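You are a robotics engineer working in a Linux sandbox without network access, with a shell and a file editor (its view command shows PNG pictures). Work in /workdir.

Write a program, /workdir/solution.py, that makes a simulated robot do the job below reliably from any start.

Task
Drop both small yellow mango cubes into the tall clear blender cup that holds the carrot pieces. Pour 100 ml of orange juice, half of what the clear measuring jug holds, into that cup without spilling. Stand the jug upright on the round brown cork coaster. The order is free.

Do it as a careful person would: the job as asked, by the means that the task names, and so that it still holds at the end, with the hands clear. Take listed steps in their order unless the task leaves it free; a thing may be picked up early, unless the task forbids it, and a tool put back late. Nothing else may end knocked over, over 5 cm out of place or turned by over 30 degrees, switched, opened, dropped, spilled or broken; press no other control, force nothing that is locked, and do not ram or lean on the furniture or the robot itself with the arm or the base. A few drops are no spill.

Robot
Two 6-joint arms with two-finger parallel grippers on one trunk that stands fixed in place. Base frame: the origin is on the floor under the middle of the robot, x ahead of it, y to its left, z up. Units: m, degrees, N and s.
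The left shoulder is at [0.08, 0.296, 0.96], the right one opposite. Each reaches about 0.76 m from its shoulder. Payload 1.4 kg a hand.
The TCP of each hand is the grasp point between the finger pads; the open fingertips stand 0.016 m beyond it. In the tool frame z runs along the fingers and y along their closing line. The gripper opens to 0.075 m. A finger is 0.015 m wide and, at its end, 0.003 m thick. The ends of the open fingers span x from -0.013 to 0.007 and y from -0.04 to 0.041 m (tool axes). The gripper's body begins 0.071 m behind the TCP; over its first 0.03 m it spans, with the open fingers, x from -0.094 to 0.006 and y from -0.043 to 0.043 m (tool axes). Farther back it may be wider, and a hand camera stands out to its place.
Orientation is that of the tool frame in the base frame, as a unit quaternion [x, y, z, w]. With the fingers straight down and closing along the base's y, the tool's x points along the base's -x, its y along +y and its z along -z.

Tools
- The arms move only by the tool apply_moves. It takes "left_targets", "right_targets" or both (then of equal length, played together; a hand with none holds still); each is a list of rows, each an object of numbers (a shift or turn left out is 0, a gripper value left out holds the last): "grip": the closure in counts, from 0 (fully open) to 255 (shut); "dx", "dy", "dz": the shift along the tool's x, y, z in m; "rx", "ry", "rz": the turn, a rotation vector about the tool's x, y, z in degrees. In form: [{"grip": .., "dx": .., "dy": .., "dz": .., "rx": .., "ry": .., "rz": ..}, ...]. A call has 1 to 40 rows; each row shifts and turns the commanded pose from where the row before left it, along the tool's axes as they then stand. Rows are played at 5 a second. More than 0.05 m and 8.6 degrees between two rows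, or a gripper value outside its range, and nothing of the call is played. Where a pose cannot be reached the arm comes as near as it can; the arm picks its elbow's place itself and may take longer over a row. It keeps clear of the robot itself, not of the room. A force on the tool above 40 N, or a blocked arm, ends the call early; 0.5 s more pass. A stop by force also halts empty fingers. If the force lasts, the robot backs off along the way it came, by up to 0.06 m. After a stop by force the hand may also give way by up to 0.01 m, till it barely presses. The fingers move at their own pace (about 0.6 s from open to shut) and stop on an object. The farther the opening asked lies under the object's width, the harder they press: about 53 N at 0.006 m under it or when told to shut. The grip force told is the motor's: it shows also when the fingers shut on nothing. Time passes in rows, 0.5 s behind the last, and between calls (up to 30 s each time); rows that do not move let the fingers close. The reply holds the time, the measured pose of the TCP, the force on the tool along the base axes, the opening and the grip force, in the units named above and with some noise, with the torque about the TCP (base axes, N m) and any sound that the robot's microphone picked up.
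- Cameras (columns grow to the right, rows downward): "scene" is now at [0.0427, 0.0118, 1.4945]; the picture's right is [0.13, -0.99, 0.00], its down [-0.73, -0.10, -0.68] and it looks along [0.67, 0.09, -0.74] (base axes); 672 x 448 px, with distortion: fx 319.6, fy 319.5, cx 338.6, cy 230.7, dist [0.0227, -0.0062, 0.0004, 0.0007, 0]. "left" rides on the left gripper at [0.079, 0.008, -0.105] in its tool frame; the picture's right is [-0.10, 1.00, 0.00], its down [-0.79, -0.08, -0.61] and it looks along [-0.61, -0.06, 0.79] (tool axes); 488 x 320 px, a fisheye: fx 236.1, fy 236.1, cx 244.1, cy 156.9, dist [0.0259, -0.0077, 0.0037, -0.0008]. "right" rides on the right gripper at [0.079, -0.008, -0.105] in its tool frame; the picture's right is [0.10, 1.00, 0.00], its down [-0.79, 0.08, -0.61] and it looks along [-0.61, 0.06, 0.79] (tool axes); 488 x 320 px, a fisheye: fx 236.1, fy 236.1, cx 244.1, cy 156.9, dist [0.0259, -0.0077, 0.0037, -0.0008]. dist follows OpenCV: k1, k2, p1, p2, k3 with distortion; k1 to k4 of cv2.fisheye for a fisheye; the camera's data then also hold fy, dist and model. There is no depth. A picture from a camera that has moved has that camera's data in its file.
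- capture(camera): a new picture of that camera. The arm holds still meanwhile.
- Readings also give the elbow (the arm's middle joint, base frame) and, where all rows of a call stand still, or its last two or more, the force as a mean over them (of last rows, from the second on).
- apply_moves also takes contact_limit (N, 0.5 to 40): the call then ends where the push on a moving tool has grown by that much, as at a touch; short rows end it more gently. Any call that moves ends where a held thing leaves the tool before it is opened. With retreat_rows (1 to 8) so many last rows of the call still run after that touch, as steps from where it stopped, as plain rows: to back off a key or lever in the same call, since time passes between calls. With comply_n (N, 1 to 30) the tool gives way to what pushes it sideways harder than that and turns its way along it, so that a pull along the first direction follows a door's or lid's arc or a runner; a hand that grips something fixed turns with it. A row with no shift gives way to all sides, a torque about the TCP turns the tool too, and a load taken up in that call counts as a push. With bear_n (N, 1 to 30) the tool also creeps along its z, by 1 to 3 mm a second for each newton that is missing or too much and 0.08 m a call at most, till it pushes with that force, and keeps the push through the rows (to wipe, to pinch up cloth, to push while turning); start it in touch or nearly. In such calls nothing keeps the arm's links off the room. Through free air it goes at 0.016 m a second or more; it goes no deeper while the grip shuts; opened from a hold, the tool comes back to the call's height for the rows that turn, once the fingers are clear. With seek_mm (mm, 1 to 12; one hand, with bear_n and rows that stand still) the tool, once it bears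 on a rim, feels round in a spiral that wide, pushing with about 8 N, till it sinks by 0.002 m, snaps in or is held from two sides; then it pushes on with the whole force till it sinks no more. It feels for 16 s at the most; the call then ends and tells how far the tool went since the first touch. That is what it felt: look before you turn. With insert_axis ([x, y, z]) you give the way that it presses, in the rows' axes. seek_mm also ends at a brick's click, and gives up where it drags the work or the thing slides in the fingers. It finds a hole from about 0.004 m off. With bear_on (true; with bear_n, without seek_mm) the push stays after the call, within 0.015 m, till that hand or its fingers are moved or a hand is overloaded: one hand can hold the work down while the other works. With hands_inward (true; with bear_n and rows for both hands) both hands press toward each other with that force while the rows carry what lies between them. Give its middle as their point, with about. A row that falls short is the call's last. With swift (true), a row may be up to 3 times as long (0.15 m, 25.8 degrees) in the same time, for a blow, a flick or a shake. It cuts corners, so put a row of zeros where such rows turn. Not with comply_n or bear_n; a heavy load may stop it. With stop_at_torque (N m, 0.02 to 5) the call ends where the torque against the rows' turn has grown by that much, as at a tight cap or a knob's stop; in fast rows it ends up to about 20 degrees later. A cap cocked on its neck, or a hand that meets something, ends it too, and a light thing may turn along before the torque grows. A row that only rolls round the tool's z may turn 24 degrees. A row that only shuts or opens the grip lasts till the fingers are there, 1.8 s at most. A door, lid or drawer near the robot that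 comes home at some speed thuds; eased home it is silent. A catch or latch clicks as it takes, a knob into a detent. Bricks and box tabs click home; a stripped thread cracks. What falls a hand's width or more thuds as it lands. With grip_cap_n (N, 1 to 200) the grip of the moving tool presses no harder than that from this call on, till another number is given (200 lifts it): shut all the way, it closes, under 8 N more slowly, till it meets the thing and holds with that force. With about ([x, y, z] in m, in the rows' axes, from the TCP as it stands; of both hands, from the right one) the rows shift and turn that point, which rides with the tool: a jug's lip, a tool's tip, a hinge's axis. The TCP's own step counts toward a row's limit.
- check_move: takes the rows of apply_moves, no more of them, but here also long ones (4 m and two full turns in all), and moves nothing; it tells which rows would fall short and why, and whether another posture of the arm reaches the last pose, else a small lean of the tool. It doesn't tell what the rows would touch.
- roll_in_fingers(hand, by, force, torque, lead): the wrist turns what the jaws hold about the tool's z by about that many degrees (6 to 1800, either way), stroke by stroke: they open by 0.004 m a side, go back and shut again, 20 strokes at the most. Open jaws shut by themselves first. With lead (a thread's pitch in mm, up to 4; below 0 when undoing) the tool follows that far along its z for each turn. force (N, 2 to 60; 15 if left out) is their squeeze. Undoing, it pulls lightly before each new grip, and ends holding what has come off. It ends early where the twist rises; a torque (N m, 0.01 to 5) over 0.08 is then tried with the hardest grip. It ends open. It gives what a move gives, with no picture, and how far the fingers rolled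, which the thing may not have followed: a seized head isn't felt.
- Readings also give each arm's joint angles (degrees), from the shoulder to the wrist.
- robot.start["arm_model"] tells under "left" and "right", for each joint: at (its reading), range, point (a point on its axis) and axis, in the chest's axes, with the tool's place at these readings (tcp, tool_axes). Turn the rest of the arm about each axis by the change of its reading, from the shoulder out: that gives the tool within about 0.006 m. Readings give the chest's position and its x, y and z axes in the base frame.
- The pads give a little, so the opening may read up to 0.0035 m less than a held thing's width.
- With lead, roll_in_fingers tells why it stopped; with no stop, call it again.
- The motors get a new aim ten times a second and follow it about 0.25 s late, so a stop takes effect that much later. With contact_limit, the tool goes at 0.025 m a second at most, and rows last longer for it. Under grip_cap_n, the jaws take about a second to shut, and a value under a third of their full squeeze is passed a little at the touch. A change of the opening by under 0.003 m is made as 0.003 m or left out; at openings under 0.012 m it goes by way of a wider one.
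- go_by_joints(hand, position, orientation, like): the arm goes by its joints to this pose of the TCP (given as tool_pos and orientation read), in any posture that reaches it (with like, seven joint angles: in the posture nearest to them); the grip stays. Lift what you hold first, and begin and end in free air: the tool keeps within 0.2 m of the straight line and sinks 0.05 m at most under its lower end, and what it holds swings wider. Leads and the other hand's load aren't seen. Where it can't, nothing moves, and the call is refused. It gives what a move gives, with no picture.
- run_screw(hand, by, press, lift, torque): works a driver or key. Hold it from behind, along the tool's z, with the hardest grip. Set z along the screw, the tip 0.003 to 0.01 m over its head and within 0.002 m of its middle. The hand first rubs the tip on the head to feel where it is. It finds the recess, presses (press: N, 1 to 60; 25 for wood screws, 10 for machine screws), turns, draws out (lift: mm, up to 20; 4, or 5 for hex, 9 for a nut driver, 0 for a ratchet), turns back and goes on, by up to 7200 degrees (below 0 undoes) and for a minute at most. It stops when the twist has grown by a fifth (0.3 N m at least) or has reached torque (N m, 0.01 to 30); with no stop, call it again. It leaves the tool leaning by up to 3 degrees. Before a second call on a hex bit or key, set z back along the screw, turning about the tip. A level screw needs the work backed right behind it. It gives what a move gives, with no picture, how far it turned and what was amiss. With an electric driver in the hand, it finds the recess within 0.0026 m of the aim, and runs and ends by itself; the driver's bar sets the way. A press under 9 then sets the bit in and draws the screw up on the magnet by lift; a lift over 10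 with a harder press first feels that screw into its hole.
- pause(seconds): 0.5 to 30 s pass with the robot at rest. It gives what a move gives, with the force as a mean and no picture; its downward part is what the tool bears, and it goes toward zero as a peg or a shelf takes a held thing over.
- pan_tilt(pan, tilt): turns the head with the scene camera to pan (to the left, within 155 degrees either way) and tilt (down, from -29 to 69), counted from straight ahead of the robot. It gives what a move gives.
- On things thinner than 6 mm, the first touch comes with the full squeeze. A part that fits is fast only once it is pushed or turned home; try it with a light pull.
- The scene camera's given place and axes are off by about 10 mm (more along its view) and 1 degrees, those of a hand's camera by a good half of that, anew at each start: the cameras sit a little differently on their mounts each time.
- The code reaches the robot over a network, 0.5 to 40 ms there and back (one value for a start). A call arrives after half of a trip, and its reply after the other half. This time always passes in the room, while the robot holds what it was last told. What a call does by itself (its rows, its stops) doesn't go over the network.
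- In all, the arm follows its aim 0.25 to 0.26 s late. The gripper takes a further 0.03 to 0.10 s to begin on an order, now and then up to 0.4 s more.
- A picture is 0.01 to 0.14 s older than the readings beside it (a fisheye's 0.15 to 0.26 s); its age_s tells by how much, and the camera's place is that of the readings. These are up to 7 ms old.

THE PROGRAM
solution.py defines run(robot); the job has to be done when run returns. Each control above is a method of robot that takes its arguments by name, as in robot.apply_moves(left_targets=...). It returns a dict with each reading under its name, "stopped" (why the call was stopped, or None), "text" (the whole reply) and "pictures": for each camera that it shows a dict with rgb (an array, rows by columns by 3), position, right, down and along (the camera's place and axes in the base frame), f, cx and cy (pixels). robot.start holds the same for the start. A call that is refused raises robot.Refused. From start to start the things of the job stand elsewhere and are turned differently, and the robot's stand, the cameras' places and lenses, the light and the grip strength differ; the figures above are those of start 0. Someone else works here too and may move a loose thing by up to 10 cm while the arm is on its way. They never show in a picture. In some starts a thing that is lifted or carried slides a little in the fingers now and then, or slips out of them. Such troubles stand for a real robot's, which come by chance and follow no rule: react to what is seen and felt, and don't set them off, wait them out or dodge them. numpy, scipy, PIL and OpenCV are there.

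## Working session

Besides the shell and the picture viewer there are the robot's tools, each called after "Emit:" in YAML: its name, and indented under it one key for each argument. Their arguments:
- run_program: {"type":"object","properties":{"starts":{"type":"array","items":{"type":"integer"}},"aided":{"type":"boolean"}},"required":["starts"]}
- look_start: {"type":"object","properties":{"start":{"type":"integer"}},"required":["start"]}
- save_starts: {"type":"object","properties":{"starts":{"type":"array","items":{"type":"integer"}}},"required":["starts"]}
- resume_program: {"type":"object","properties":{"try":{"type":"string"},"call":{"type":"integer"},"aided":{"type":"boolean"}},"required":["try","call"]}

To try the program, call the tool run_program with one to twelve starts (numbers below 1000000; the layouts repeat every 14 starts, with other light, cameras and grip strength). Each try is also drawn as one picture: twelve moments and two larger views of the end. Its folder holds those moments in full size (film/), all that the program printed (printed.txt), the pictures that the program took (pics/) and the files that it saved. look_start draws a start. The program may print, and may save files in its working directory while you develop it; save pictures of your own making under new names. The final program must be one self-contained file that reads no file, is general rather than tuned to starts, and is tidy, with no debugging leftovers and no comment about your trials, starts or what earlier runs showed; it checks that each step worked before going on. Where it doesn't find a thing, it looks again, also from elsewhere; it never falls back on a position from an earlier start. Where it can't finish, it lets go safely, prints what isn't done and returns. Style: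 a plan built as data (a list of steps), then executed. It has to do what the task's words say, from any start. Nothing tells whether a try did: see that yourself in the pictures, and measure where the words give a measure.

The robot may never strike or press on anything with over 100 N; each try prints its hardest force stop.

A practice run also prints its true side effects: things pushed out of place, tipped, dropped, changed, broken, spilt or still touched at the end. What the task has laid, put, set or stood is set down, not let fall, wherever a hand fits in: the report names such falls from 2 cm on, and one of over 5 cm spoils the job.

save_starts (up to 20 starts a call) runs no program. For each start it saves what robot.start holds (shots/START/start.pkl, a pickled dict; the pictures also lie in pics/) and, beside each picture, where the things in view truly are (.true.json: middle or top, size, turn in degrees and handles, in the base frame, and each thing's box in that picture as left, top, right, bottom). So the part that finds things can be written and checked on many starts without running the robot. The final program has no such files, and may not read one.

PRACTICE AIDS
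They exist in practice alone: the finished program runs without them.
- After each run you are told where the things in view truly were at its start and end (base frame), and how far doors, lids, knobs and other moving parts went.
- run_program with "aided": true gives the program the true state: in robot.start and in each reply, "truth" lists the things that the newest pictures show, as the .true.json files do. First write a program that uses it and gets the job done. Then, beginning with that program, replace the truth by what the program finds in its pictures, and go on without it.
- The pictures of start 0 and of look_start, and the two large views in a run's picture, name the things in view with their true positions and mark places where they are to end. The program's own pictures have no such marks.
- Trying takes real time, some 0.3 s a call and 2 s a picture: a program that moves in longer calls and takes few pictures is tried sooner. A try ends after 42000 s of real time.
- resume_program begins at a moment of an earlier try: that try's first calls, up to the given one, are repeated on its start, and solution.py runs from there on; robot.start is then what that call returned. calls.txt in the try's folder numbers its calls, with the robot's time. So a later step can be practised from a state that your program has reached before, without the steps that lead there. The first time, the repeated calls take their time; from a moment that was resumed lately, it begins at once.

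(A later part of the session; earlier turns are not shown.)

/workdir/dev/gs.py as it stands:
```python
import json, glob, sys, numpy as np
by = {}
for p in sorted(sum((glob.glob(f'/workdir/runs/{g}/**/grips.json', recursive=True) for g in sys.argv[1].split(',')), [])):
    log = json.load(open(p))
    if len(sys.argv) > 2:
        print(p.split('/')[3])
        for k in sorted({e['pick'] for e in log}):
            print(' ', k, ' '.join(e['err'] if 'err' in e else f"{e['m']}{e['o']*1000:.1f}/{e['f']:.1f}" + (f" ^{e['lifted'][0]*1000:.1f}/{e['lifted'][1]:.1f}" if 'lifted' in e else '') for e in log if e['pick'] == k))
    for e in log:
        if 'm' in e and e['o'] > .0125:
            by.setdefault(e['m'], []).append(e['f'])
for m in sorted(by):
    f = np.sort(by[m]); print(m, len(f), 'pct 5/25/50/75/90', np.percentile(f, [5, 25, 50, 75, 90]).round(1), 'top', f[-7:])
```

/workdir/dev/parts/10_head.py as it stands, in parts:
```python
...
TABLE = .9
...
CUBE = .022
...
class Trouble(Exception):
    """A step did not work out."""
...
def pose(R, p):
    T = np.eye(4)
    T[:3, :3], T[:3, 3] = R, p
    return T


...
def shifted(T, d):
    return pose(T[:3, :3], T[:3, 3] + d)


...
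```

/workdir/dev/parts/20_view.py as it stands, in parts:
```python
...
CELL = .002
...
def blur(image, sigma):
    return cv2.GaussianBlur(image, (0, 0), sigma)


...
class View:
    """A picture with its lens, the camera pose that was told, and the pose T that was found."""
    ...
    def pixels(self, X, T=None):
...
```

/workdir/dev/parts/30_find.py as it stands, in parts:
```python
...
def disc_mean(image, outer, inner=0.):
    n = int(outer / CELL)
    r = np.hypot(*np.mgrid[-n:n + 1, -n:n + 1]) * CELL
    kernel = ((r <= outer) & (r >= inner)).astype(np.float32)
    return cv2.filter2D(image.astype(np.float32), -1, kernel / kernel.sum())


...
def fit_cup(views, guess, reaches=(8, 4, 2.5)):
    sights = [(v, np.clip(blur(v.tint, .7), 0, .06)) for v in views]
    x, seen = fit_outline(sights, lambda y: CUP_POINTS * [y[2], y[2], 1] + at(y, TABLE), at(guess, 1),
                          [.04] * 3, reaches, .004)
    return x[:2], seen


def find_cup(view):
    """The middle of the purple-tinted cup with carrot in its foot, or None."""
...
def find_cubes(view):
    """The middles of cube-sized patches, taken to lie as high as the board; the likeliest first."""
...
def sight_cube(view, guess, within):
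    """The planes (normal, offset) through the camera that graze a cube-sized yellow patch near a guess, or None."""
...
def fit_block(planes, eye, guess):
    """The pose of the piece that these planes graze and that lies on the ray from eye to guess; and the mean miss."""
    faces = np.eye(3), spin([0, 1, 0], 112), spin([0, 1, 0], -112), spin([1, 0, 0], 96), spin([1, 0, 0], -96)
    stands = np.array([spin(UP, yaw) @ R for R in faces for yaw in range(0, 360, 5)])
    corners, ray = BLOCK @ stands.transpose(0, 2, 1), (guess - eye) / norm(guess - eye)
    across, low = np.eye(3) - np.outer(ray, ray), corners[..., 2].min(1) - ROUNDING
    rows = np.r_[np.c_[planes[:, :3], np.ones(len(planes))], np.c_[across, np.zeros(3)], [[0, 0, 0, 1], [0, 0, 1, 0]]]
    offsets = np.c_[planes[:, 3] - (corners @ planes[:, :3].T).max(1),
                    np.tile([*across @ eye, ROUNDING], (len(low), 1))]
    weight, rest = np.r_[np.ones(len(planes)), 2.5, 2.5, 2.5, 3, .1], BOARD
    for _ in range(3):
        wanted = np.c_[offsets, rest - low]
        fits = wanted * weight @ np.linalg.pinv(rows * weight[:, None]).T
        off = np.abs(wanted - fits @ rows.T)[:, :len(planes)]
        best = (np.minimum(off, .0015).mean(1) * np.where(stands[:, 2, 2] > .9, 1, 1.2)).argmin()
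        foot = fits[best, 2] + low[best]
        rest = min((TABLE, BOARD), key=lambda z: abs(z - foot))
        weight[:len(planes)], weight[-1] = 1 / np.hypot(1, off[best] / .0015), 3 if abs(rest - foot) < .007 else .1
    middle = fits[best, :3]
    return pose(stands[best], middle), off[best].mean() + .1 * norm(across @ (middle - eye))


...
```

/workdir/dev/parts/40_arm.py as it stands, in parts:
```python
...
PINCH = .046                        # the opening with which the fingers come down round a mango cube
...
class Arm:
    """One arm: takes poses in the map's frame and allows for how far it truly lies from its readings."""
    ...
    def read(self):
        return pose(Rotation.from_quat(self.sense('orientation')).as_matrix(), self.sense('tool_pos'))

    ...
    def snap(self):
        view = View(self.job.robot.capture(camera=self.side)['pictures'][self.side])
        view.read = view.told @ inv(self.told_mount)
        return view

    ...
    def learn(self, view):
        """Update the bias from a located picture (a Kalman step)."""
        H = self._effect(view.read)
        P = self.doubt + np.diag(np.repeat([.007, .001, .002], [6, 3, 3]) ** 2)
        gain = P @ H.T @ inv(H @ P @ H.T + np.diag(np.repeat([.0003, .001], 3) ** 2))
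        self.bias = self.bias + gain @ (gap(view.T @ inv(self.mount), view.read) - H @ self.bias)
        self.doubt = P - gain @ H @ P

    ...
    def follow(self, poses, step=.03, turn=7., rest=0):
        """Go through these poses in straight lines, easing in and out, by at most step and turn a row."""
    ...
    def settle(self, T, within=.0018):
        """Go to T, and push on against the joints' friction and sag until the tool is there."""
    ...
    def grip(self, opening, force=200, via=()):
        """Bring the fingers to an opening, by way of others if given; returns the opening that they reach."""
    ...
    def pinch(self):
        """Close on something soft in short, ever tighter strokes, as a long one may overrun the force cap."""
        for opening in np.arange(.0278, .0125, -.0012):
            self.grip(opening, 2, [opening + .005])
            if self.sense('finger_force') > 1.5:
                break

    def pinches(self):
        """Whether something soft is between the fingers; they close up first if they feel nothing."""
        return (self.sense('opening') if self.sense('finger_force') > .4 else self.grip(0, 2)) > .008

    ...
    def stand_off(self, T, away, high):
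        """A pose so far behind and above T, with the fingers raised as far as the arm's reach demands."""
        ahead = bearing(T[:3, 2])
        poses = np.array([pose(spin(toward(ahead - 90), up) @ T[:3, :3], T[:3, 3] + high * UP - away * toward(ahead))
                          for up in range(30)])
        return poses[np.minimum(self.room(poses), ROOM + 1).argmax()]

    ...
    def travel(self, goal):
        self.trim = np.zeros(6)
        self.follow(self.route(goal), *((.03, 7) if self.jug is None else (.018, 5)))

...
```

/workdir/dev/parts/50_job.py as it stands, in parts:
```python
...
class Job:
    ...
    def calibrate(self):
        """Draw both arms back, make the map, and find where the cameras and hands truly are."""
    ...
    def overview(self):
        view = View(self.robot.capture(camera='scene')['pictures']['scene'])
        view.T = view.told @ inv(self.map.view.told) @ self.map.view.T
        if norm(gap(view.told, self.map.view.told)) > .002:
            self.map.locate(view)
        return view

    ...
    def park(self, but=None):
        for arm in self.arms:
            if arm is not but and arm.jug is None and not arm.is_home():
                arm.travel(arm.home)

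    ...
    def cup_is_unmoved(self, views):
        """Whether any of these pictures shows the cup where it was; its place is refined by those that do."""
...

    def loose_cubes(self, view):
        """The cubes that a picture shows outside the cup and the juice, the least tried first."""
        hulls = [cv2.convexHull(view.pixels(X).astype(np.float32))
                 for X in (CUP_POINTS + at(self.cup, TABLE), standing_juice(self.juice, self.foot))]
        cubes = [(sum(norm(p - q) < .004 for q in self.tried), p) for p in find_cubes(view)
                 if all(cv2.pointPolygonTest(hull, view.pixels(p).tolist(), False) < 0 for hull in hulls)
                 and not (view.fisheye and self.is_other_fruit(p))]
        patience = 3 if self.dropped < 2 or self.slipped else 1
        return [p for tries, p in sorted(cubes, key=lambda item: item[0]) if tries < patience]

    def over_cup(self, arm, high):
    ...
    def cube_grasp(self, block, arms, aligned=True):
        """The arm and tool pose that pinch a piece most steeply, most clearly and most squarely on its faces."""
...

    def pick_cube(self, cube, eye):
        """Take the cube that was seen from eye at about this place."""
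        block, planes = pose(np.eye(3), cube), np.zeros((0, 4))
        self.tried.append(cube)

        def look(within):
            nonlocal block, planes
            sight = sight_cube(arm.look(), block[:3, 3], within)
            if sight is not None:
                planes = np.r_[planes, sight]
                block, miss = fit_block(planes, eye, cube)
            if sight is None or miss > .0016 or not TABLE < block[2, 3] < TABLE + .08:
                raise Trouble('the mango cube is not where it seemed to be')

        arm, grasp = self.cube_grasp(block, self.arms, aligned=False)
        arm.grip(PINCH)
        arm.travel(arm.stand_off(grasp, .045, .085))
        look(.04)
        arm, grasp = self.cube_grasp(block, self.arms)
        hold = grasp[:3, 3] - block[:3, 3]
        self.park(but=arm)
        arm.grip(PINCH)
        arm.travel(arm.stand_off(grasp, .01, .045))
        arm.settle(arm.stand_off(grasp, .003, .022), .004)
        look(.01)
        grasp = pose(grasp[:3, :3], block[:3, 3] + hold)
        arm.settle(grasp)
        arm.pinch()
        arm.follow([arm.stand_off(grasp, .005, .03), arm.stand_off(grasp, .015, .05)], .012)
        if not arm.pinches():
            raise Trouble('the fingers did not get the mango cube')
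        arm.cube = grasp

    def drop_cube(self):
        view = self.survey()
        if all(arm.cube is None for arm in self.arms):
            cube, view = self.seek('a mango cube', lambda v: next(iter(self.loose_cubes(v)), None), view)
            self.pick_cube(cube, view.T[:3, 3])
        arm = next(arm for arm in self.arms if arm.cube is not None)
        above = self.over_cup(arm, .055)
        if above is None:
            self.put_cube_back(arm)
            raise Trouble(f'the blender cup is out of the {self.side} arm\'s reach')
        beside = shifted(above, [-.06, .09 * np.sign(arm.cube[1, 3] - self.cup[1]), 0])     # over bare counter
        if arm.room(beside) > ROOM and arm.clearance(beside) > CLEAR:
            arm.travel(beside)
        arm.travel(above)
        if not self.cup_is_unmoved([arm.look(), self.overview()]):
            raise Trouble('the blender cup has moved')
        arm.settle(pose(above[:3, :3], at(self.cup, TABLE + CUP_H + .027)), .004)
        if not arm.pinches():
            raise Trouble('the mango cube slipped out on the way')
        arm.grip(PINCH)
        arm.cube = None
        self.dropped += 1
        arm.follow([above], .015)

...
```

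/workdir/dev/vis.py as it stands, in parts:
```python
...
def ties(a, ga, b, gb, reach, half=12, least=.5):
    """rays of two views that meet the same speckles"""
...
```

```bash
cd /workdir && cp dev/old/solution_final_a.py solution.py && python dev/gs.py '046_*' v
```

```text
046_start37
  0 E19.2/2.3 ^19.2/2.0 over19.2/2.1 back19.2/2.2
  1 E19.6/2.2 ^19.6/1.5 over19.6/1.6 back19.6/1.4
  2 E20.2/2.4 ^20.2/2.2 over20.2/2.5 back20.2/1.9
  3 E18.0/2.0 ^18.0/1.6 over18.0/1.5 back18.0/1.7
  4 E18.4/2.4 ^18.4/2.1 over18.4/1.7 back18.4/2.4
  5 E19.6/3.2 ^19.6/3.3 over19.6/3.3 back19.6/3.5
046_start38
  0 E22.4/1.7 ^22.4/2.4 over22.4/2.3 back22.4/2.0
  1 E20.4/4.7 ^20.4/4.2 over20.4/3.6 back20.4/3.9
  2 E21.0/3.0 ^21.0/3.6 over21.0/2.9 back21.0/3.2
  3 E21.6/2.3 ^21.6/2.2 over21.6/2.6 back21.6/2.5
  4 E21.0/2.9 ^21.0/2.8 over21.0/2.7 back21.0/3.0
  5 E21.0/1.8 ^21.0/1.7 over21.0/1.6 back21.0/2.0
046_start39
  0 E19.5/2.9 ^19.5/3.4 over19.5/3.1 back19.5/3.2
  1 E21.9/1.9 ^21.9/1.4 over21.9/1.7 back21.9/1.7
  2 E20.1/2.6 ^20.1/2.0 over20.1/2.3 back20.1/2.8
  3 E21.0/5.1 ^21.0/4.5 over21.0/4.7 back21.0/4.4
  4 E19.8/3.7 ^19.8/3.1 over19.8/3.4 back19.8/3.1
  5 E20.7/3.0 ^20.7/3.1 over20.7/3.1 back20.7/2.8
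046_start41
  0 E21.0/3.2 ^21.0/3.6 over21.0/3.8 back21.0/3.5
  1 E22.0/1.8 ^22.0/2.3 over22.0/1.4 back22.0/1.6
  2 E22.4/1.9 ^22.4/2.1 over22.4/2.1 back22.4/1.7
  3 E22.0/1.9 ^22.0/1.5 over22.0/1.2 back22.0/1.0
  4 E21.3/3.8 ^21.3/3.8 over21.3/4.1 back21.3/3.9
  5 E21.3/4.3 ^21.3/4.4 over21.3/4.6 back21.3/4.1
046_start44
  0 E20.0/3.9 ^19.9/4.2 over19.9/4.6 back19.9/4.0
  1 E21.1/2.3 ^21.1/2.7 over21.1/2.4 back21.1/2.4
  2 E22.5/1.9 ^22.5/1.6 over22.5/1.8 back22.5/1.4
  3 E21.3/4.1 ^21.3/4.3 over21.3/3.2 back21.3/4.4
  4 E18.1/3.1 ^18.1/3.1 over18.1/3.1 back18.1/2.8
  5 E20.0/3.9 ^20.0/3.7 over20.0/3.8 back20.0/3.7
046_start49
  0 Trouble('the mango cube is not where it seemed to be')
  1 E21.1/5.1 ^21.1/5.1 over21.1/5.9 back21.1/5.3
  2 Trouble('the mango cube is not where it seemed to be')
  3 E21.1/5.7 ^21.1/5.1 over21.1/5.5 back21.1/5.1
  4 Trouble('the mango cube is not where it seemed to be')
  5 E22.2/1.7 ^22.2/1.2 over22.2/0.9 back22.2/1.5
E 33 pct 5/25/50/75/90 [1.8 2.  2.9 3.8 4.6] top [3.9 4.1 4.3 4.7 5.1 5.1 5.7]
back 33 pct 5/25/50/75/90 [1.4 1.9 2.8 3.7 4.3] top [3.9 4.  4.1 4.4 4.4 5.1 5.3]
over 33 pct 5/25/50/75/90 [1.3 1.8 2.7 3.6 4.6] top [3.8 4.1 4.6 4.6 4.7 5.5 5.9]
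```

```bash
cd /workdir && md5sum solution.py && ls runs/046_start49/pics | grep png | head -24 | tr '\n' ' '; echo; cat runs/030_start49/printed.txt; sed -n 1,40p dev/lab.py
```

```text
18410038895f6a92ffddb7dbb7c6831f  solution.py
000_left.png 000_right.png 000_scene.png 001_left.png 003_left.png 005_left.png 006_right.png 009_right.png 011_right.png 013_scene.png 014_scene.png 018_left.png 023_left.png 026_scene.png 030_right.png 035_right.png 062_scene.png 065_left.png 069_left.png 072_scene.png 075_right.png 079_right.png 105_scene.png 107_left.png 
Trying to pour 100 ml of juice into the blender cup: the jug cannot be tipped over the cup from this hold.
Cubes dropped: 2. Juice poured, as seen in the jug: 105 ml.
import glob,pickle,json,time,sys
for f in sorted(glob.glob('/workdir/dev/parts/*.py')): exec(compile(open(f).read(),f,'exec'))
from common import tile,save,start,truth,thing
from vis import zoom
np.set_printoptions(precision=1,suppress=True,linewidth=170)
U6=np.array([1e3]*3+[57.3]*3)
def views(run):
    out=[]
    for d in pickle.load(open(glob.glob(f'/workdir/runs/{run}/views.pkl')[-1],'rb')):
        v=View(d['raw']);v.__dict__.update(d);out.append(v)
    return out
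def show(v,k=1):
    im=np.clip(v.rgb,0,255).astype(np.uint8);im=np.ascontiguousarray(im[::-1,::-1] if v.fisheye else cv2.resize(im,(480,320),interpolation=cv2.INTER_AREA))
    if k!=1: im=cv2.resize(im,None,fx=k,fy=k,interpolation=cv2.INTER_AREA)
    cv2.putText(im,f'{v.call} {v.tag}',(3,12),0,.4,(0,255,0));return im
def calls(run): return pickle.load(open(glob.glob(f'/workdir/runs/{run}/calls.pkl')[-1],'rb'))
BOX=np.array(list(itertools.product((-1,1),repeat=3)))
def edges(B): return np.concatenate([np.linspace(B[i],B[j],8) for i in range(8) for j in range(i) if bin(i^j).count('1')==1])
def commands(run,s,side):
    st=start(s);k=Kinematics(st,side);T=pose(Rotation.from_quat(st[side+'_orientation']).as_matrix(),st[side+'_tool_pos']);out=[]
    for c in calls(run):
        rows=c['kw'].get(side+'_targets')
        if rows:
            Q=[]
            for r in rows:
                d=np.array([r.get(n,0) for n in ('dx','dy','dz','rx','ry','rz')]);T=T@pose(rot(np.radians(d[3:])),d[:3]);Q.append(k.solve(T)[0])
            M=pose(Rotation.from_quat(c[side+'_orientation']).as_matrix(),c[side+'_tool_pos'])
            out.append((c,np.degrees(Q),np.degrees(k.solve(M)[0]),T,M))
    return out
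```

```bash
cd /workdir && python - <<'EOF'
import cv2, numpy as np
P='runs/046_start49/pics/'
a=[cv2.imread(P+n)[::-1,::-1] for n in ('018_left.png','023_left.png','069_left.png')]
s=cv2.resize(cv2.imread(P+'014_scene.png')[100:300,170:475],(488,320),interpolation=cv2.INTER_CUBIC)
cv2.imwrite('dev/s49_cube.png',np.vstack([np.hstack([s,a[0]]),np.hstack(a[1:])]))
EOF
ls runs/030_start49/pics | grep png | head -26 | tr '\n' ' '
```

```text
000_left.png 000_right.png 000_scene.png 001_left.png 003_left.png 005_left.png 006_right.png 009_right.png 011_right.png 013_scene.png 014_scene.png 018_left.png 024_left.png 032_left.png 033_scene.png 039_scene.png 043_right.png 048_right.png 055_right.png 056_scene.png 065_scene.png 066_scene.png 067_scene.png 071_left.png 073_left.png 079_left.png 
```

View /workdir/dev/s49_cube.png

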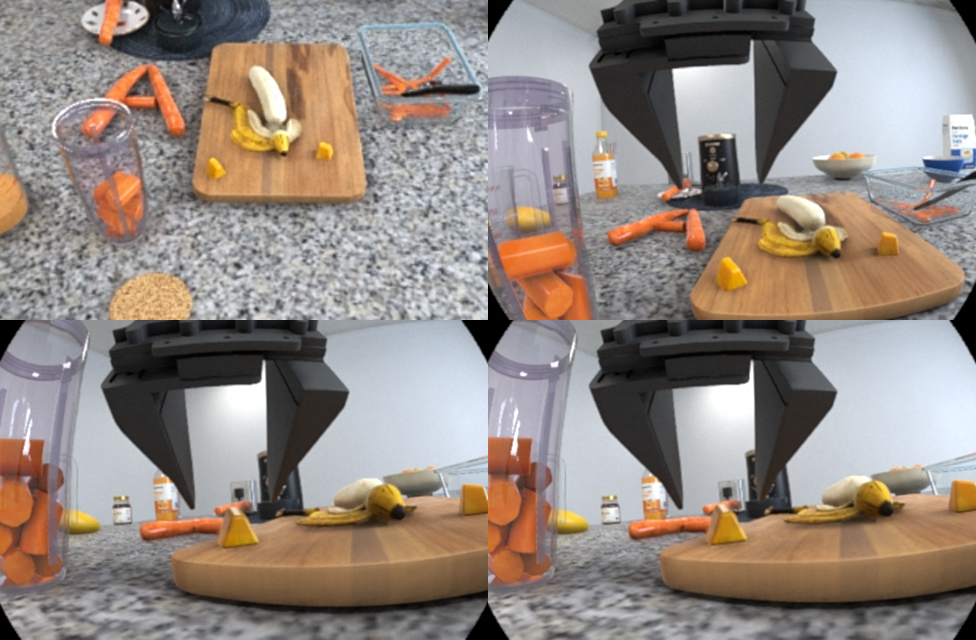

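```bash
cd /workdir/dev && sed -n 1,62p parts/20_view.py && cat ../runs/046_start49/pics/023_left.json | tr -d ' \n' | cut -c1-600
```

```text
# ---------------------------------------------------------------- pictures and the map

CELL = .002
GRID = np.stack(np.broadcast_arrays(np.arange(.24, 1.1, CELL)[:, None], np.arange(-.8, .9, CELL), TABLE), -1)


def blur(image, sigma):
    return cv2.GaussianBlur(image, (0, 0), sigma)


def sample(image, uv):
    uv = np.asarray(uv, np.float32)
    out = cv2.remap(image, uv.reshape(-1, uv.shape[-2], 2), None, cv2.INTER_LINEAR)
    return out.reshape(uv.shape[:-1] + image.shape[2:])


def hit(T, rays, z=TABLE):
    d = rays @ T[:3, :3].T
    return T[:3, 3] + d * ((z - T[2, 3]) / np.minimum(d[:, 2], -1e-3))[:, None]


class View:
    """A picture with its lens, the camera pose that was told, and the pose T that was found."""

    def __init__(self, picture):
        self.rgb = np.asarray(picture['rgb'], np.float32)
        self.fisheye = picture.get('model') == 'fisheye'
        self.f = np.array([picture['f'], picture.get('fy', picture['f'])])
        self.c = np.array([picture['cx'], picture['cy']])
        self.dist = np.array(picture.get('dist', np.zeros(5)), float)
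        axes = np.array([picture['right'], picture['down'], picture['along']]).T
        self.told = pose(Rotation.from_matrix(axes).as_matrix(), picture['position'])
        self.T = self.told.copy()
        self.ties = None
        soft = blur(self.rgb, 1.5)
        grey = np.ptp(soft, axis=2) / (soft.max(2) + 20) < .27
        dark = ndimage.binary_opening((soft.max(2) < 72) & grey, np.ones((9, 9)))
        self.hidden = ndimage.maximum_filter(dark, 7).astype(np.float32)        # by the robot's hands
        self.stone = ndimage.minimum_filter(grey & ~dark, 5).astype(np.float32)
        cast = self.rgb[self.stone > 0].sum(0) + 1
        self.rgb = self.rgb * (cast.mean() / cast)
        r, g, b = np.moveaxis(blur(self.rgb, .6), 2, 0)
        light = (r + g + b) / 3 + 20
        self.warm = (r - b) / light                 # high on juice, cork, wood and fruit
        self.tint = ((r + b) / 2 - g) / light       # purple and red are above 0, green and yellow below

    def pixels(self, X, T=None):
        T, d = self.T if T is None else T, self.dist
        x, y, z = np.moveaxis((np.asarray(X) - T[:3, 3]) @ T[:3, :3], -1, 0)
        if self.fisheye:
            r = np.hypot(x, y) + 1e-9
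            a = np.minimum(np.arctan2(r, z), 1.5)
            k = a * np.polyval([*d[::-1], 1], a * a) / r
            return np.stack([x * k, y * k], -1) * self.f + self.c
        z = np.maximum(z, .5 * np.hypot(x, y) + 1e-9)
        x, y = x / z, y / z
        b = x * x + y * y
        k = np.polyval([d[4], d[1], d[0], 1], b) + 2 * (d[2] * y + d[3] * x)
        return np.stack([x * k + d[3] * b, y * k + d[2] * b], -1) * self.f + self.c

    def rays(self, uv):
        K = np.array([[self.f[0], 0, self.c[0]], [0, self.f[1], self.c[1]], [0, 0, 1]])
{"position":[0.4966,0.011,0.9518],"right":[-0.4798,0.8759,0.0505],"down":[-0.052,-0.0858,0.9949],"along":[0.8758,0.4747,0.0868],"f":236.1,"cx":244.1,"cy":156.9,"fy":236.1,"dist":[0.0259,-0.0077,0.0037,-0.0008],"model":"fisheye","age_s":0.194}
```

```bash
cd /workdir/dev && cat > t49.py <<'EOF'
from lab import *
from PIL import Image
def load(p):
    d=json.load(open(p[:-3]+'json'));d['rgb']=np.array(Image.open(p).convert('RGB'));return View(d)
for p in ('046_start49/pics/023_left','046_start49/pics/069_left','030_start49/pics/024_left','046_start49/pics/018_left'):
    v=load(f'/workdir/runs/{p}.png');X=np.array([.623,.08,.933])
    _, g, b = np.moveaxis(blur(v.rgb, .6), 2, 0)
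    yellow = np.minimum((g - b) / (g + b + 20), .45) * (v.tint < .1)
    mask = ndimage.binary_opening((yellow > .29) & (v.tint < .05), np.ones((3, 3)))
    scale = v.f[0] / norm(X - v.T[:3, 3])
    size, uv = CUBE * scale * CELL, np.moveaxis(np.indices(mask.shape)[::-1], 0, -1)
    score = disc_mean(mask, .55 * size) - disc_mean(mask, 1.1 * size, .75 * size)
    near = norm(uv - v.pixels(X), axis=-1) < .03 * scale
    s=score*near; m=uv.reshape(-1,2)[s.argmax()]
    rest=score*(norm(uv-m,axis=-1)>CUBE*scale)*(norm(uv-m,axis=-1)<2*CUBE*scale)
    print(p,'score %.2f'%s.max(),m,'beside %.2f'%rest.max())
EOF
python t49.py
```

```text
046_start49/pics/023_left score 0.64 [248 105] beside 0.24
046_start49/pics/069_left score 0.62 [248 108] beside 0.21
030_start49/pics/024_left score 0.65 [248  99] beside 0.28
046_start49/pics/018_left score 0.97 [245  43] beside 0.46
```

```bash
cd /workdir/dev && python - <<'EOF'
p='parts/50_job.py'; s=open(p).read()
a=s.index('    def pick_cube('); b=s.index('    def drop_cube(')
s=s[:a]+'''    def pick_cube(self, cube, eye):
        """Take the cube that was seen from eye at about this place; each new try first looks from higher up."""
        tries = self.tries_at(cube)
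        self.tried.append(cube)
        arm, grasp = self.cube_grasp(pose(np.eye(3), cube), self.arms, aligned=False)
        arm.grip(PINCH)
        arm.travel(arm.stand_off(grasp, .045, .085 + .025 * tries))
        planes = sight_cube(arm.look(), cube, .04)
        block = None if planes is None else fit_block(planes, eye, cube)
        if block is None:
            raise Trouble('the mango cube is not where it seemed to be')
        arm, grasp = self.cube_grasp(block, self.arms)
        self.park(but=arm)
        arm.grip(PINCH)
        arm.travel(arm.stand_off(grasp, .01, .045))
        arm.settle(arm.stand_off(grasp, .003, .022), .004)
        more = sight_cube(arm.look(), block[:3, 3], .01)
        if more is None and not tries:
            raise Trouble('the mango cube does not show before the fingers')
        closer = None if more is None else fit_block(np.r_[planes, more], eye, cube)
        if closer is not None:      # glare on a face can spoil the outline
            grasp = shifted(grasp, closer[:3, 3] - block[:3, 3])
        arm.settle(grasp)
        arm.pinch()
        arm.follow([arm.stand_off(grasp, .005, .03), arm.stand_off(grasp, .015, .05)], .012)
        if not arm.pinches():
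            raise Trouble('the fingers did not get the mango cube')
        arm.cube = grasp

'''+s[b:]
def sub(s,a,b):
    assert s.count(a)==1,(a,s.count(a)); return s.replace(a,b)
s=sub(s,'''    def loose_cubes(self, view):
''','''    def tries_at(self, place):
        return sum(norm(place - p) < .004 for p in self.tried)

    def loose_cubes(self, view):
''')
s=sub(s,'''        cubes = [(sum(norm(p - q) < .004 for q in self.tried), p) for p in find_cubes(view)
''','''        cubes = [p for p in find_cubes(view)
''')
s=sub(s,'''        return [p for tries, p in sorted(cubes, key=lambda item: item[0]) if tries < patience]
''','''        return [p for p in sorted(cubes, key=self.tries_at) if self.tries_at(p) < patience]
''')
open(p,'w').write(s)
p='parts/30_find.py'; s=open(p).read()
s=sub(s,'''"""The pose of the piece that these planes graze and that lies on the ray from eye to guess; and the mean miss."""''','''"""The pose of the piece that these planes graze and that lies on the ray from eye to guess, or None."""''')
s=sub(s,'''    return pose(stands[best], middle), off[best].mean() + .1 * norm(across @ (middle - eye))
''','''    miss = off[best].mean() + .1 * norm(across @ (middle - eye))
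    return pose(stands[best], middle) if miss < .0016 and TABLE < middle[2] < TABLE + .08 else None
''')
open(p,'w').write(s)
EOF
grep -n "self.side" parts/50_job.py; sed -n '/def drop_cube/,/def put_cube_back/p' parts/50_job.py; sed -n '/    def pour(/,/def juice_is_poured/p' parts/50_job.py; grep -n "cup has moved" parts/50_job.py
```

```text
299:            raise Trouble(f'the blender cup is out of the {self.side} arm\'s reach')
    def drop_cube(self):
        view = self.survey()
        if all(arm.cube is None for arm in self.arms):
            cube, view = self.seek('a mango cube', lambda v: next(iter(self.loose_cubes(v)), None), view)
            self.pick_cube(cube, view.T[:3, 3])
        arm = next(arm for arm in self.arms if arm.cube is not None)
        above = self.over_cup(arm, .055)
        if above is None:
            self.put_cube_back(arm)
            raise Trouble(f'the blender cup is out of the {self.side} arm\'s reach')
        beside = shifted(above, [-.06, .09 * np.sign(arm.cube[1, 3] - self.cup[1]), 0])     # over bare counter
        if arm.room(beside) > ROOM and arm.clearance(beside) > CLEAR:
            arm.travel(beside)
        arm.travel(above)
        if not self.cup_is_unmoved([arm.look(), self.overview()]):
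            raise Trouble('the blender cup has moved')
        arm.settle(pose(above[:3, :3], at(self.cup, TABLE + CUP_H + .027)), .004)
        if not arm.pinches():
            raise Trouble('the mango cube slipped out on the way')
        arm.grip(PINCH)
        arm.cube = None
        self.dropped += 1
        arm.follow([above], .015)

    def put_cube_back(self, arm):
    def pour(self):
        """Tip the jug on by ever smaller steps, till the juice in it has gone down by the dose."""
        arm = self.bring_jug_to_cup()
        self.poise(arm)
        self.full = self.full or self.held_ml()
        self.poured = self.gone_ml()
        tilt = brim_tilt(self.full - POUR_ML) - 2.5
        while not self.juice_is_poured():
            if tilt > TILTS[-1]:
                raise Trouble('the juice does not run as it should')
            self.tip(arm, tilt, .5, 8)
            off = self.read_juice(arm, self.held_ml() - .4 * (POUR_ML - self.gone_ml()))
            gone, sure = self.gone_ml(), off is not None and norm(off) < .008
            if gone > POUR_ML - 3 or not sure:
                self.poise(arm)
                self.poured = (gone + self.gone_ml()) / 2 if sure else self.gone_ml()
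            tilt += np.clip(.45 * (POUR_ML + 2 - self.gone_ml()) / ML_PER_DEGREE, .3, 1.6)
        self.right_jug(arm)
        self.park()

    def right_jug(self, arm):
        if self.way is not None:
            self.tip(arm, 0, 3)
            self.way = None

    def juice_is_poured(self):
305:            raise Trouble('the blender cup has moved')
594:                raise Trouble('the blender cup has moved')
```

```bash
cd /workdir/dev && python - <<'EOF'
p='parts/50_job.py'; s=open(p).read()
a="""f'the blender cup is out of the {self.side} arm\\'s reach'"""
assert s.count(a)==1
open(p,'w').write(s.replace(a,'''f"the blender cup is out of the {arm.side} arm's reach"'''))
EOF
cat > lint.py <<'EOF'
import ast,glob,builtins,symtable
src=''.join(open(f).read() for f in sorted(glob.glob('/workdir/dev/parts/*.py')));t=ast.parse(src)
own={}
for c in [n for n in t.body if isinstance(n,ast.ClassDef)]:
    own[c.name]={n.name for n in c.body if isinstance(n,ast.FunctionDef)}|{n.attr for n in ast.walk(c) if isinstance(n,ast.Attribute) and isinstance(n.ctx,ast.Store) and getattr(n.value,'id','')=='self'}
    for n in ast.walk(c):
        if isinstance(n,ast.Attribute) and getattr(n.value,'id','')=='self' and n.attr not in own[c.name]: print('no attr',c.name,n.attr,n.lineno)
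for n in ast.walk(t):
    if isinstance(n,ast.Attribute):
        k={'arm':'Arm','other':'Arm','job':'Job','Job':'Job','view':'View','kin':'Kinematics','map':'Map'}.get(getattr(n.value,'id',getattr(n.value,'attr','')))
        if k and n.attr not in own[k]|({'read'} if k=='View' else set()): print('no attr',k,n.attr,n.lineno)
top=symtable.symtable(src,'s','exec');names={s.get_name() for s in top.get_symbols() if s.is_assigned() or s.is_imported() or s.is_namespace()}
def walk(tb):
    for s in tb.get_symbols():
        if s.is_global() and s.is_referenced() and s.get_name() not in names and not hasattr(builtins,s.get_name()): print('undefined',s.get_name(),tb.get_name())
    for c in tb.get_children(): walk(c)
walk(top)
used={n.id for n in ast.walk(t) if isinstance(n,ast.Name) and isinstance(n.ctx,ast.Load)}|{n.attr for n in ast.walk(t) if isinstance(n,ast.Attribute) and isinstance(n.ctx,ast.Load)}
print('unused',(names|set().union(*own.values()))-used-{'run','__init__'},'long',[i+1 for i,l in enumerate(src.split('\n')) if len(l)>120])
EOF
python lint.py; sed -n '/def bring_jug_to_cup/,/    def pour(/p' parts/50_job.py; for s in 029_start43 030_start40; do ls ../runs/$s/pics | grep png | sed -n '22,60p' | tr -d '\n' | sed 's/.png/ /g'; echo; done
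```

```text
unused set() long []
    def bring_jug_to_cup(self):
        arm = self.take_jug(True)
        helper = self.other(arm)
        _, way, watch = self.pour_way(arm, inv(arm.jug), -.3)
        if way is None:
            raise Trouble('the jug cannot be tipped over the cup from this hold')
        upright = tipped_jug(self.cup, way, 0)
        low = pose(upright[:3, :3], at(upright[:3, 3], TABLE) + HOVER - .01 * toward(way)) @ inv(arm.jug)
        if arm.room(low) > ROOM and arm.clearance(low, arm.jug) > .02:
            arm.travel(low)
        arm.carry(upright)
        helper.shut()
        helper.travel(watch)
        self.way = way
        for tilt in 4, 35:
            self.tip(arm, tilt, 2.5)
            self.see_held_jug(arm)
            if not self.cup_is_unmoved([helper.look()]):
                raise Trouble('the blender cup has moved')
        return arm

    def gone_ml(self):
        """What has left the jug; the camera's measure is scaled a little by its having held twice the dose."""
        return (self.full - self.held_ml()) * np.clip(2 * POUR_ML / self.full, .93, 1.07)

    def pour(self):
076_right 077_scene 084_scene 085_scene 086_scene 090_left 092_left 097_left 098_scene 099_right 103_left 111_left 119_left 120_right 125_left 130_left 139_scene 140_scene 143_left 145_left 152_left 153_scene 154_right 157_left 165_left 171_left 172_right 179_left 180_right 186_left 187_right 189_right 194_right 196_right 198_right 201_right 203_right 205_left 206_right 
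054_left 059_right 064_right 076_right 077_scene 086_scene 087_scene 088_left 090_left 093_scene 094_scene 095_left 097_left 100_scene 104_left 106_left 111_left 112_scene 113_right 119_left 127_left 130_left 133_left 141_scene 142_scene 145_left 148_left 156_right 157_scene 158_left 161_right 165_right 171_right 172_left 177_right 182_right 191_scene 192_scene 194_left 
```

```bash
cd /workdir/dev && cat > tcup.py <<'EOF'
from lab import *
from PIL import Image
def load(p):
    d=json.load(open(p[:-3]+'json'));d['rgb']=np.array(Image.open(p).convert('RGB'));return View(d)
ims=[]
for p,cup in (('029_start43/pics/120_right',[.53,-.051]),('029_start43/pics/172_right',[.53,-.051]),('030_start40/pics/113_right',[.58,.049]),('030_start40/pics/119_left',[.58,.049]),('030_start40/pics/127_left',[.58,.049]),('030_start40/pics/130_left',[.58,.049])):
    v=load(f'/workdir/runs/{p}.png')
    im=np.ascontiguousarray(np.clip(v.rgb,0,255).astype(np.uint8)[::-1,::-1,::-1]);cv2.putText(im,p,(3,12),0,.45,(0,255,0));ims.append(im)
cv2.imwrite('cupalarm.png',np.vstack([np.hstack(ims[:3]),np.hstack(ims[3:])]))
EOF
python tcup.py; ls ../runs/030_start40/pics | grep png | sed -n '20,50p' | tr -d '\n' | sed 's/.png/ /g'
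```

```text
051_scene 052_left 054_left 059_right 064_right 076_right 077_scene 086_scene 087_scene 088_left 090_left 093_scene 094_scene 095_left 097_left 100_scene 104_left 106_left 111_left 112_scene 113_right 119_left 127_left 130_left 133_left 141_scene 142_scene 145_left 148_left 156_right 157_scene 
```

View /workdir/dev/cupalarm.png

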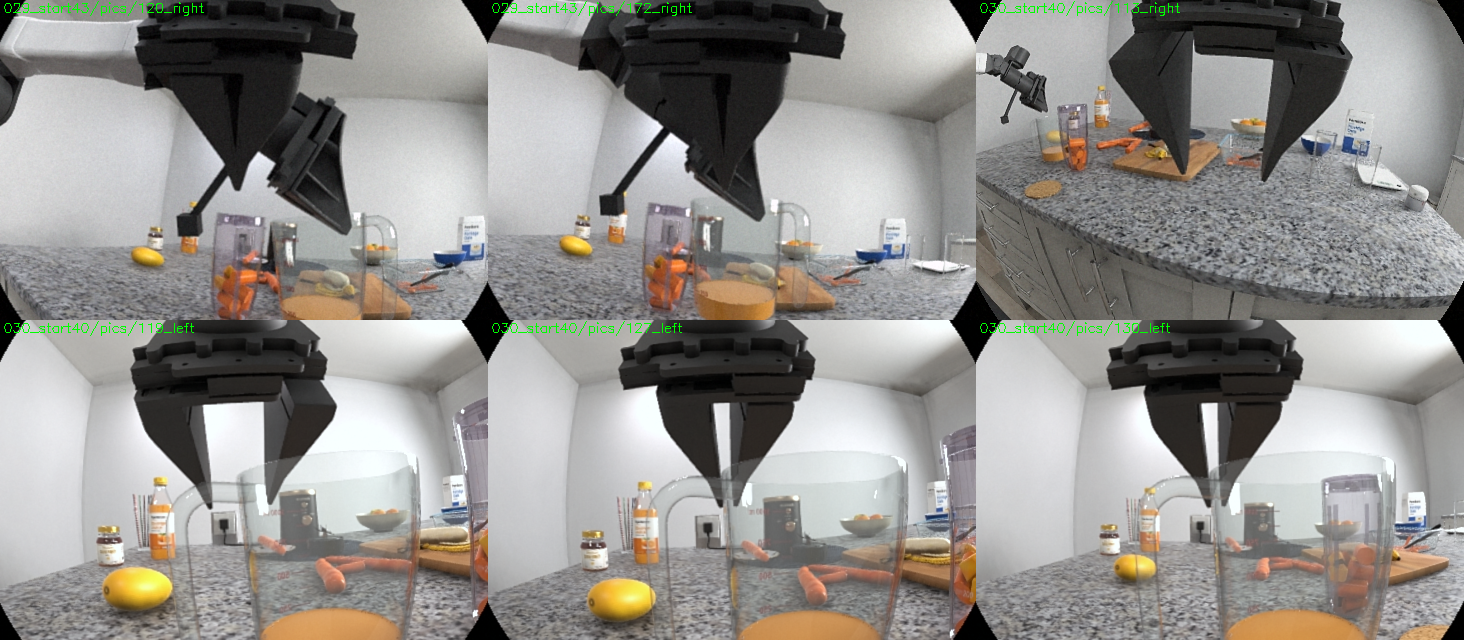

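```bash
cd /workdir/dev && sed -n '/    def watch/,/    def spare_stands/p' parts/50_job.py | head -75; sed -n '/    def tip(/,/def bring_jug_to_cup/p' parts/50_job.py; ls ../runs/030_start40/pics | grep png | sed -n '49,85p' | tr -d '\n' | sed 's/.png/ /g'
```

```text
    def watch_pose(self, arm, grasp, way, least):
        """Where the other hand best sees the juice from the side during the pour: a merit and the tool pose."""
        helper = self.other(arm)
        jugs = np.array([tipped_jug(self.cup, way, tilt) for tilt in TILTS])
        deep = put(jugs[-2], [-.04, 0, .01])
        side, far, off = np.array(list(itertools.product(range(-90, 91, 10), (.24, .3, .36), (-30, -15, 0, 15, 30)))).T
        eyes = at(deep, TABLE + CUP_H - .005) - far[:, None] * toward(side)
        turns = [aim(heading, 24) for heading in side + off]
        tools = np.array([pose(R, eye - R @ helper.mount[:3, 3]) for R, eye in zip(turns, eyes)])
        beside = np.abs(toward(side + 90)[:, :2] @ (self.cup - deep[:2]))
        merit = np.minimum(beside, .12) / .06 - 1 - 2 * (far - .24) - np.abs(off) / 150
        merit[(helper.room(tools) < ROOM + 4) | (self.clearance(*helper.balls(tools), with_jug=False) < .03)] = -1
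        theirs, their_radii = arm.balls(jugs @ grasp, inv(grasp))
        for i in np.argsort(-merit):
            if merit[i] > least and balls_apart(theirs, their_radii, *helper.balls(tools[i])).min() > .04:
                return merit[i], tools[i]
        return -1, None

    def pour_way(self, arm, grasp, least=0.):
        """The best heading to tip the jug toward: its ease, the heading, and the watching hand's pose."""
        ways = np.arange(-180, 180, 6)
        jugs = np.array([[tipped_jug(self.cup, way, tilt) for tilt in TILTS] for way in ways])
        ease = np.minimum((arm.room(jugs @ grasp).min(1) - ROOM - 4) / 15, 1)
        ease[self.clearance(*arm.balls(jugs @ grasp), with_jug=False).min(1) < .02 * (1 + least)] = -1
        best = least, None, None
        for i in np.flatnonzero(ease > least):
            merit, watch = self.watch_pose(arm, grasp, ways[i], least)
            if min(merit, ease[i]) > best[0]:
                best = min(merit, ease[i]), ways[i], watch
        return best

    def plan_lifts(self, pour, held=None):
        """The fewest and easiest lifts that get the juice poured (if asked) and the jug onto the coaster.

        Returns the first of them: the arm, its grasp, whether it pours, and the poses that it may leave the jug in.
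        """
        holds = [(arm, rim_grasp(*g), abs(g[0]) < 50) for arm in self.arms for g in GRASPS]
        if held:
            holds.append((held, inv(held.jug), False))
        spare, last = self.spare_stands(), self.free_stands([self.coaster], TABLE + COASTER_H)

        def price(ease):
            return np.where(ease > 0, .8 * (1 - ease) ** 2, np.inf)

        def prices(jugs):
            return np.array([price(self.ease(arm, grasp, jugs)) for arm, grasp, _ in holds])

        via = prices(spare) + 2 * np.maximum(.19 - norm(spare[:, :2, 3] - self.cup, axis=1), 0)
        leave, stands = np.c_[via, prices(last)], np.r_[spare, last]
        tipping = np.array([price(np.array(self.pour_way(arm, grasp)[0])) if pour and fit else np.inf
                            for arm, grasp, fit in holds])
        after = np.r_[np.full(len(spare), np.inf), np.zeros(len(last))]     # the cost from each stand on, once poured
        before = np.full(len(stands), np.inf)
        for _ in range(3):
            emptied = (leave + after).min(1)
            filled = np.minimum((leave + before).min(1), tipping + emptied)
            after[:len(spare)] = (1 + via + emptied[:, None]).min(0)
            before[:len(spare)] = (1 + via + filled[:, None]).min(0)
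        total = filled if pour else emptied
        if not held:
            total = total + prices([standing(self.juice, self.handle, self.foot)])[:, 0]
        i = len(holds) - 1 if held else total.argmin()
        if not np.isfinite(total[i]):
            raise Trouble('the jug cannot be brought to where it is needed')
        pours = pour and tipping[i] + emptied[i] <= filled[i]
        cost = leave[i] + (before if pour and not pours else after)
        cost += .3 * norm(stands[:, :2, 3] - self.juice[:2], axis=1)
        cost += .001 * np.degrees(np.abs(holds[i][0].kin.solve(stands @ holds[i][1])[0][:, 4]))
        return holds[i][0], holds[i][1], pours, stands[cost.argmin()]

    # ------------------------------------------------------------ handling the jug

    def inspect_jug(self):
        """Look at the standing jug from nearby, till its place and the way its handle points are sure."""
        arms = sorted(self.arms, key=lambda a: norm(self.juice[:2] - a.kin.base[:2]))
    def tip(self, arm, tilt, turn, rest=0):
        """Tip the jug to a tilt, by turn degrees a row: onward in steered stages, back raised against its sag."""
        start = tilt_of(arm.goal @ arm.jug)
        tilts = np.linspace(start, tilt, int(abs(tilt - start) / 5) + 2)[1:]
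        poses = [tipped_jug(self.cup, self.way, t) @ inv(arm.jug) for t in tilts]
        if tilt < start:
            return arm.follow([shifted(T, .012 * UP) for T in poses], .012, turn, rest)
        for T in poses:
            arm.follow([T], .012, turn, rest * (T is poses[-1]))
            arm.steer(.6)

    def read_juice(self, arm, ml):
        """Measure the juice with the other hand's camera; returns how far the jug is off its place, None if unseen."""
        ml, off, seen = measure_juice(self.other(arm).look(), arm.where() @ arm.jug, ml)
        if seen < .5 or norm(off) > .015:
            return None
        self.juice[2], arm.load = juice_level(ml), weight(ml)
        return off

    def poise(self, arm):
        """Hold the jug tipped over the cup, just short of pouring, and measure what it holds."""
        for _ in range(3):
            tilt = brim_tilt(self.held_ml()) - 8
            self.tip(arm, tilt, 2, 2)
            self.see_held_jug(arm)
            off = self.read_juice(arm, self.held_ml())
            if off is not None:
                arm.bias[6:9] += off
                self.tip(arm, tilt + 3, 1, 6)
                if self.read_juice(arm, self.held_ml()) is not None:
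                    return
        raise Trouble('the juice in the tipped jug is not to be made out')

    def bring_jug_to_cup(self):
156_right 157_scene 158_left 161_right 165_right 171_right 172_left 177_right 182_right 191_scene 192_scene 194_left 196_left 203_right 204_scene 205_left 209_right 213_right 219_right 220_left 228_right 229_left 235_right 236_left 238_left 243_left 245_left 247_left 249_left 252_right 253_left 255_left 260_scene 261_right 266_right 277_scene 
```

Emit:
save_starts:
  starts: [40,43]

```text
shots/40: start.pkl, pics/000_scene.true.json, pics/000_right.true.json, pics/000_left.true.json
shots/43: start.pkl, pics/000_scene.true.json, pics/000_right.true.json, pics/000_left.true.json
```

```bash
cd /workdir/dev && cat > tcup2.py <<'EOF'
from lab import *
from PIL import Image
def raw(p):
    d=json.load(open(p[:-3]+'json'));d['rgb']=np.array(Image.open(p).convert('RGB'));return d
run,s,upto=sys.argv[1],int(sys.argv[2]),int(sys.argv[3])
files=[p for p in sorted(glob.glob(f'/workdir/runs/{run}/pics/*.png')) if '/000_' not in p]
class Fake:
    start=start(s)
    def capture(self,camera):
        p=files.pop(0);assert camera in p.split('/')[-1],(camera,p);return {'pictures':{camera:raw(p)}}
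    def pan_tilt(self,**k):pass
Arm.follow=lambda *a,**k:None
job=Job(Fake());job.calibrate()
job.cup_view=job.overview();job.cup=find_cup(job.cup_view);print('cup',job.cup*1000)
while files and int(files[0].split('/')[-1][:3])<=upto:
    name=files[0].split('/')[-1]
    if 'scene' in name: files.pop(0);continue
    arm=job.arms['right' in name];v=arm.snap();ok=arm.place(v)
    if ok: arm.learn(v)
    place,seen=fit_cup([v],job.cup,(8,4,2.5))
    if 'right' in name: print(name,'located',bool(ok),0 if v.ties is None else len(v.ties[0]),'cup off',(place-job.cup)*1000,'seen %.2f'%seen)
EOF
python tcup2.py 029_start43 43 190; python tcup2.py 030_start40 40 236; sed -n '/    def locate/,/    def level/p' parts/20_view.py
```

```text
cup [529.2 -53.8]
018_right.png located True 344 cup off [-0.6  1.3] seen 0.54
021_right.png located True 242 cup off [-2.7  3.8] seen 0.33
036_right.png located True 228 cup off [-0.5 -0.6] seen 0.45
039_right.png located True 197 cup off [-3.1  2.9] seen 0.34
051_right.png located True 268 cup off [2.4 3.9] seen 0.30
061_right.png located True 448 cup off [0. 0.] seen 0.00
067_right.png located True 169 cup off [0. 0.] seen 0.00
076_right.png located True 264 cup off [1.8 4.3] seen 0.31
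099_right.png located True 447 cup off [-1.5 -1.9] seen 0.85
120_right.png located True 447 cup off [-12.2  -3.1] seen 0.70
154_right.png located True 454 cup off [-2.7 -2.7] seen 0.75
172_right.png located True 438 cup off [-2.3 -0.1] seen 0.72
180_right.png located True 446 cup off [-2.8  0.1] seen 0.68
187_right.png located True 444 cup off [-2.1 -0. ] seen 0.68
189_right.png located True 438 cup off [-2.7 -0.2] seen 0.75
cup [579.2  45.5]
025_right.png located True 307 cup off [-1.9 -0.5] seen 0.55
030_right.png located True 225 cup off [-3.6 -2.3] seen 0.53
041_right.png located True 214 cup off [-14.  -10.7] seen 0.21
059_right.png located True 336 cup off [0. 0.] seen 0.00
064_right.png located True 105 cup off [0. 0.] seen 0.00
076_right.png located True 233 cup off [-9.8 -6.1] seen 0.19
113_right.png located True 341 cup off [-6.9 -6.7] seen 0.93
156_right.png located True 245 cup off [-0.9  8.4] seen 0.04
161_right.png located True 292 cup off [0. 0.] seen 0.00
165_right.png located True 217 cup off [-0.2  9.3] seen 0.03
171_right.png located True 245 cup off [0. 0.] seen 0.00
177_right.png located True 221 cup off [0. 0.] seen 0.00
182_right.png located True 312 cup off [0. 0.] seen 0.00
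203_right.png located True 250 cup off [0. 0.] seen 0.00
209_right.png located True 300 cup off [0. 0.] seen 0.00
213_right.png located True 338 cup off [0. 0.] seen 0.00
219_right.png located True 202 cup off [0. 0.] seen 0.00
228_right.png located False 0 cup off [0. 0.] seen 0.00
235_right.png located False 0 cup off [ 0.8 -0.6] seen 0.01
    def locate(self, view):
        """Correct a view's pose by its speckles; False, with the pose left as it was, if too few agree."""
        guess = view.T
        side = np.cross(UP, guess[:3, 2])
        for rise, nod in (0, 0), (0, .05), (0, -.05), (-.012, 0), (.012, 0), (0, .1), (0, -.1):
            view.T = nudged(guess, np.r_[rise * UP, nod * side / norm(side)])
            if all(self._refine(view, guess, reach) for reach in (20, 8, 3, 2)):
                return True
        view.T, view.ties = guess, None
        return False

    def _refine(self, view, guess, reach):
        pairs = match_grain(view.grain(), self.grain, reach, .45 if reach > 3 else .55)
        if len(pairs) >= 12 and reach > 3:
            pairs = pairs[cv2.findHomography(pairs[:, 0, :2], pairs[:, 1, :2], cv2.RANSAC, .003)[1].ravel() > 0]
        if len(pairs) < 12:
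            return False
        rays, spread = view.rays(view.pixels(pairs[:, 0])), np.repeat([.0075, .035], 3)

        def misfit(x):
            d = put(inv(nudged(guess, x)), pairs[:, 1])
            far = norm(d, axis=1)[:, None]
            return np.r_[((d - rays * far) / (.0004 + .001 * far)).ravel(), x / spread]

        fit = least_squares(misfit, gap(view.T, guess), loss='cauchy', f_scale=2, x_scale=spread)
        good = norm(fit.fun[:-6].reshape(-1, 3), axis=1) < 2.5
        view.T = nudged(guess, fit.x)
        view.ties = rays[good], self.view.rays(self.view.pixels(pairs[:, 1]))[good]
        return reach > 3 or good.sum() > max(40, .6 * len(good))

    def level(self, views):
```

```bash
cd /workdir/dev && sed -i "s/    if 'right' in name: print/    if seen>.1 and int(name[:3])>140: print/" tcup2.py && python tcup2.py 030_start40 40 330; ls ../runs/030_start40/pics | grep png | sed -n '84,125p' | tr -d '\n' | sed 's/.png/ /g'
```

```text
cup [579.2  45.5]
145_left.png located True 365 cup off [-3.4 -0.5] seen 0.72
148_left.png located True 322 cup off [ 4.2 -6.6] seen 0.31
158_left.png located True 253 cup off [ 6.2 -6.8] seen 0.57
172_left.png located True 89 cup off [-6.4 14.7] seen 0.54
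194_left.png located True 363 cup off [-3.  -0.5] seen 0.74
196_left.png located True 332 cup off [ 3.1 -5.7] seen 0.33
205_left.png located True 251 cup off [ 8.2 -8.5] seen 0.57
220_left.png located True 87 cup off [-3.7  6.5] seen 0.47
229_left.png located True 279 cup off [-3.8  4.8] seen 0.55
236_left.png located True 300 cup off [-3.9  5.3] seen 0.60
238_left.png located True 300 cup off [-3.4  3. ] seen 0.54
243_left.png located True 288 cup off [-3.9  5.7] seen 0.61
245_left.png located True 291 cup off [-4.1  6.1] seen 0.68
247_left.png located True 288 cup off [-5.6 10. ] seen 0.66
249_left.png located True 290 cup off [-4.6  6.8] seen 0.68
252_right.png located False 0 cup off [-20.5  -7.5] seen 0.12
253_left.png located True 285 cup off [-4.7  6.3] seen 0.55
255_left.png located True 285 cup off [-4.8  7. ] seen 0.60
261_right.png located True 247 cup off [-5.4 -1.6] seen 0.28
266_right.png located True 259 cup off [-1.7 -0.7] seen 0.33
277_scene 
```

```bash
cd /workdir/dev && python - <<'EOF'
p='parts/50_job.py'; s=open(p).read()
a="            if not self.cup_is_unmoved([helper.look()]):\n"
assert s.count(a)==1
open(p,'w').write(s.replace(a,"            if not (self.cup_is_unmoved([helper.look()]) or self.cup_is_unmoved([self.overview()])):\n"))
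EOF
python lint.py && cat parts/*.py > ../solution.py && cp ../solution.py old/solution_final_b.py && md5sum ../solution.py && diff old/solution_final_a.py ../solution.py | grep -c '^[<>]'
```

```text
unused set() long []
d20c14d0fab9627f4d168b4e73566c28  ../solution.py
71
```

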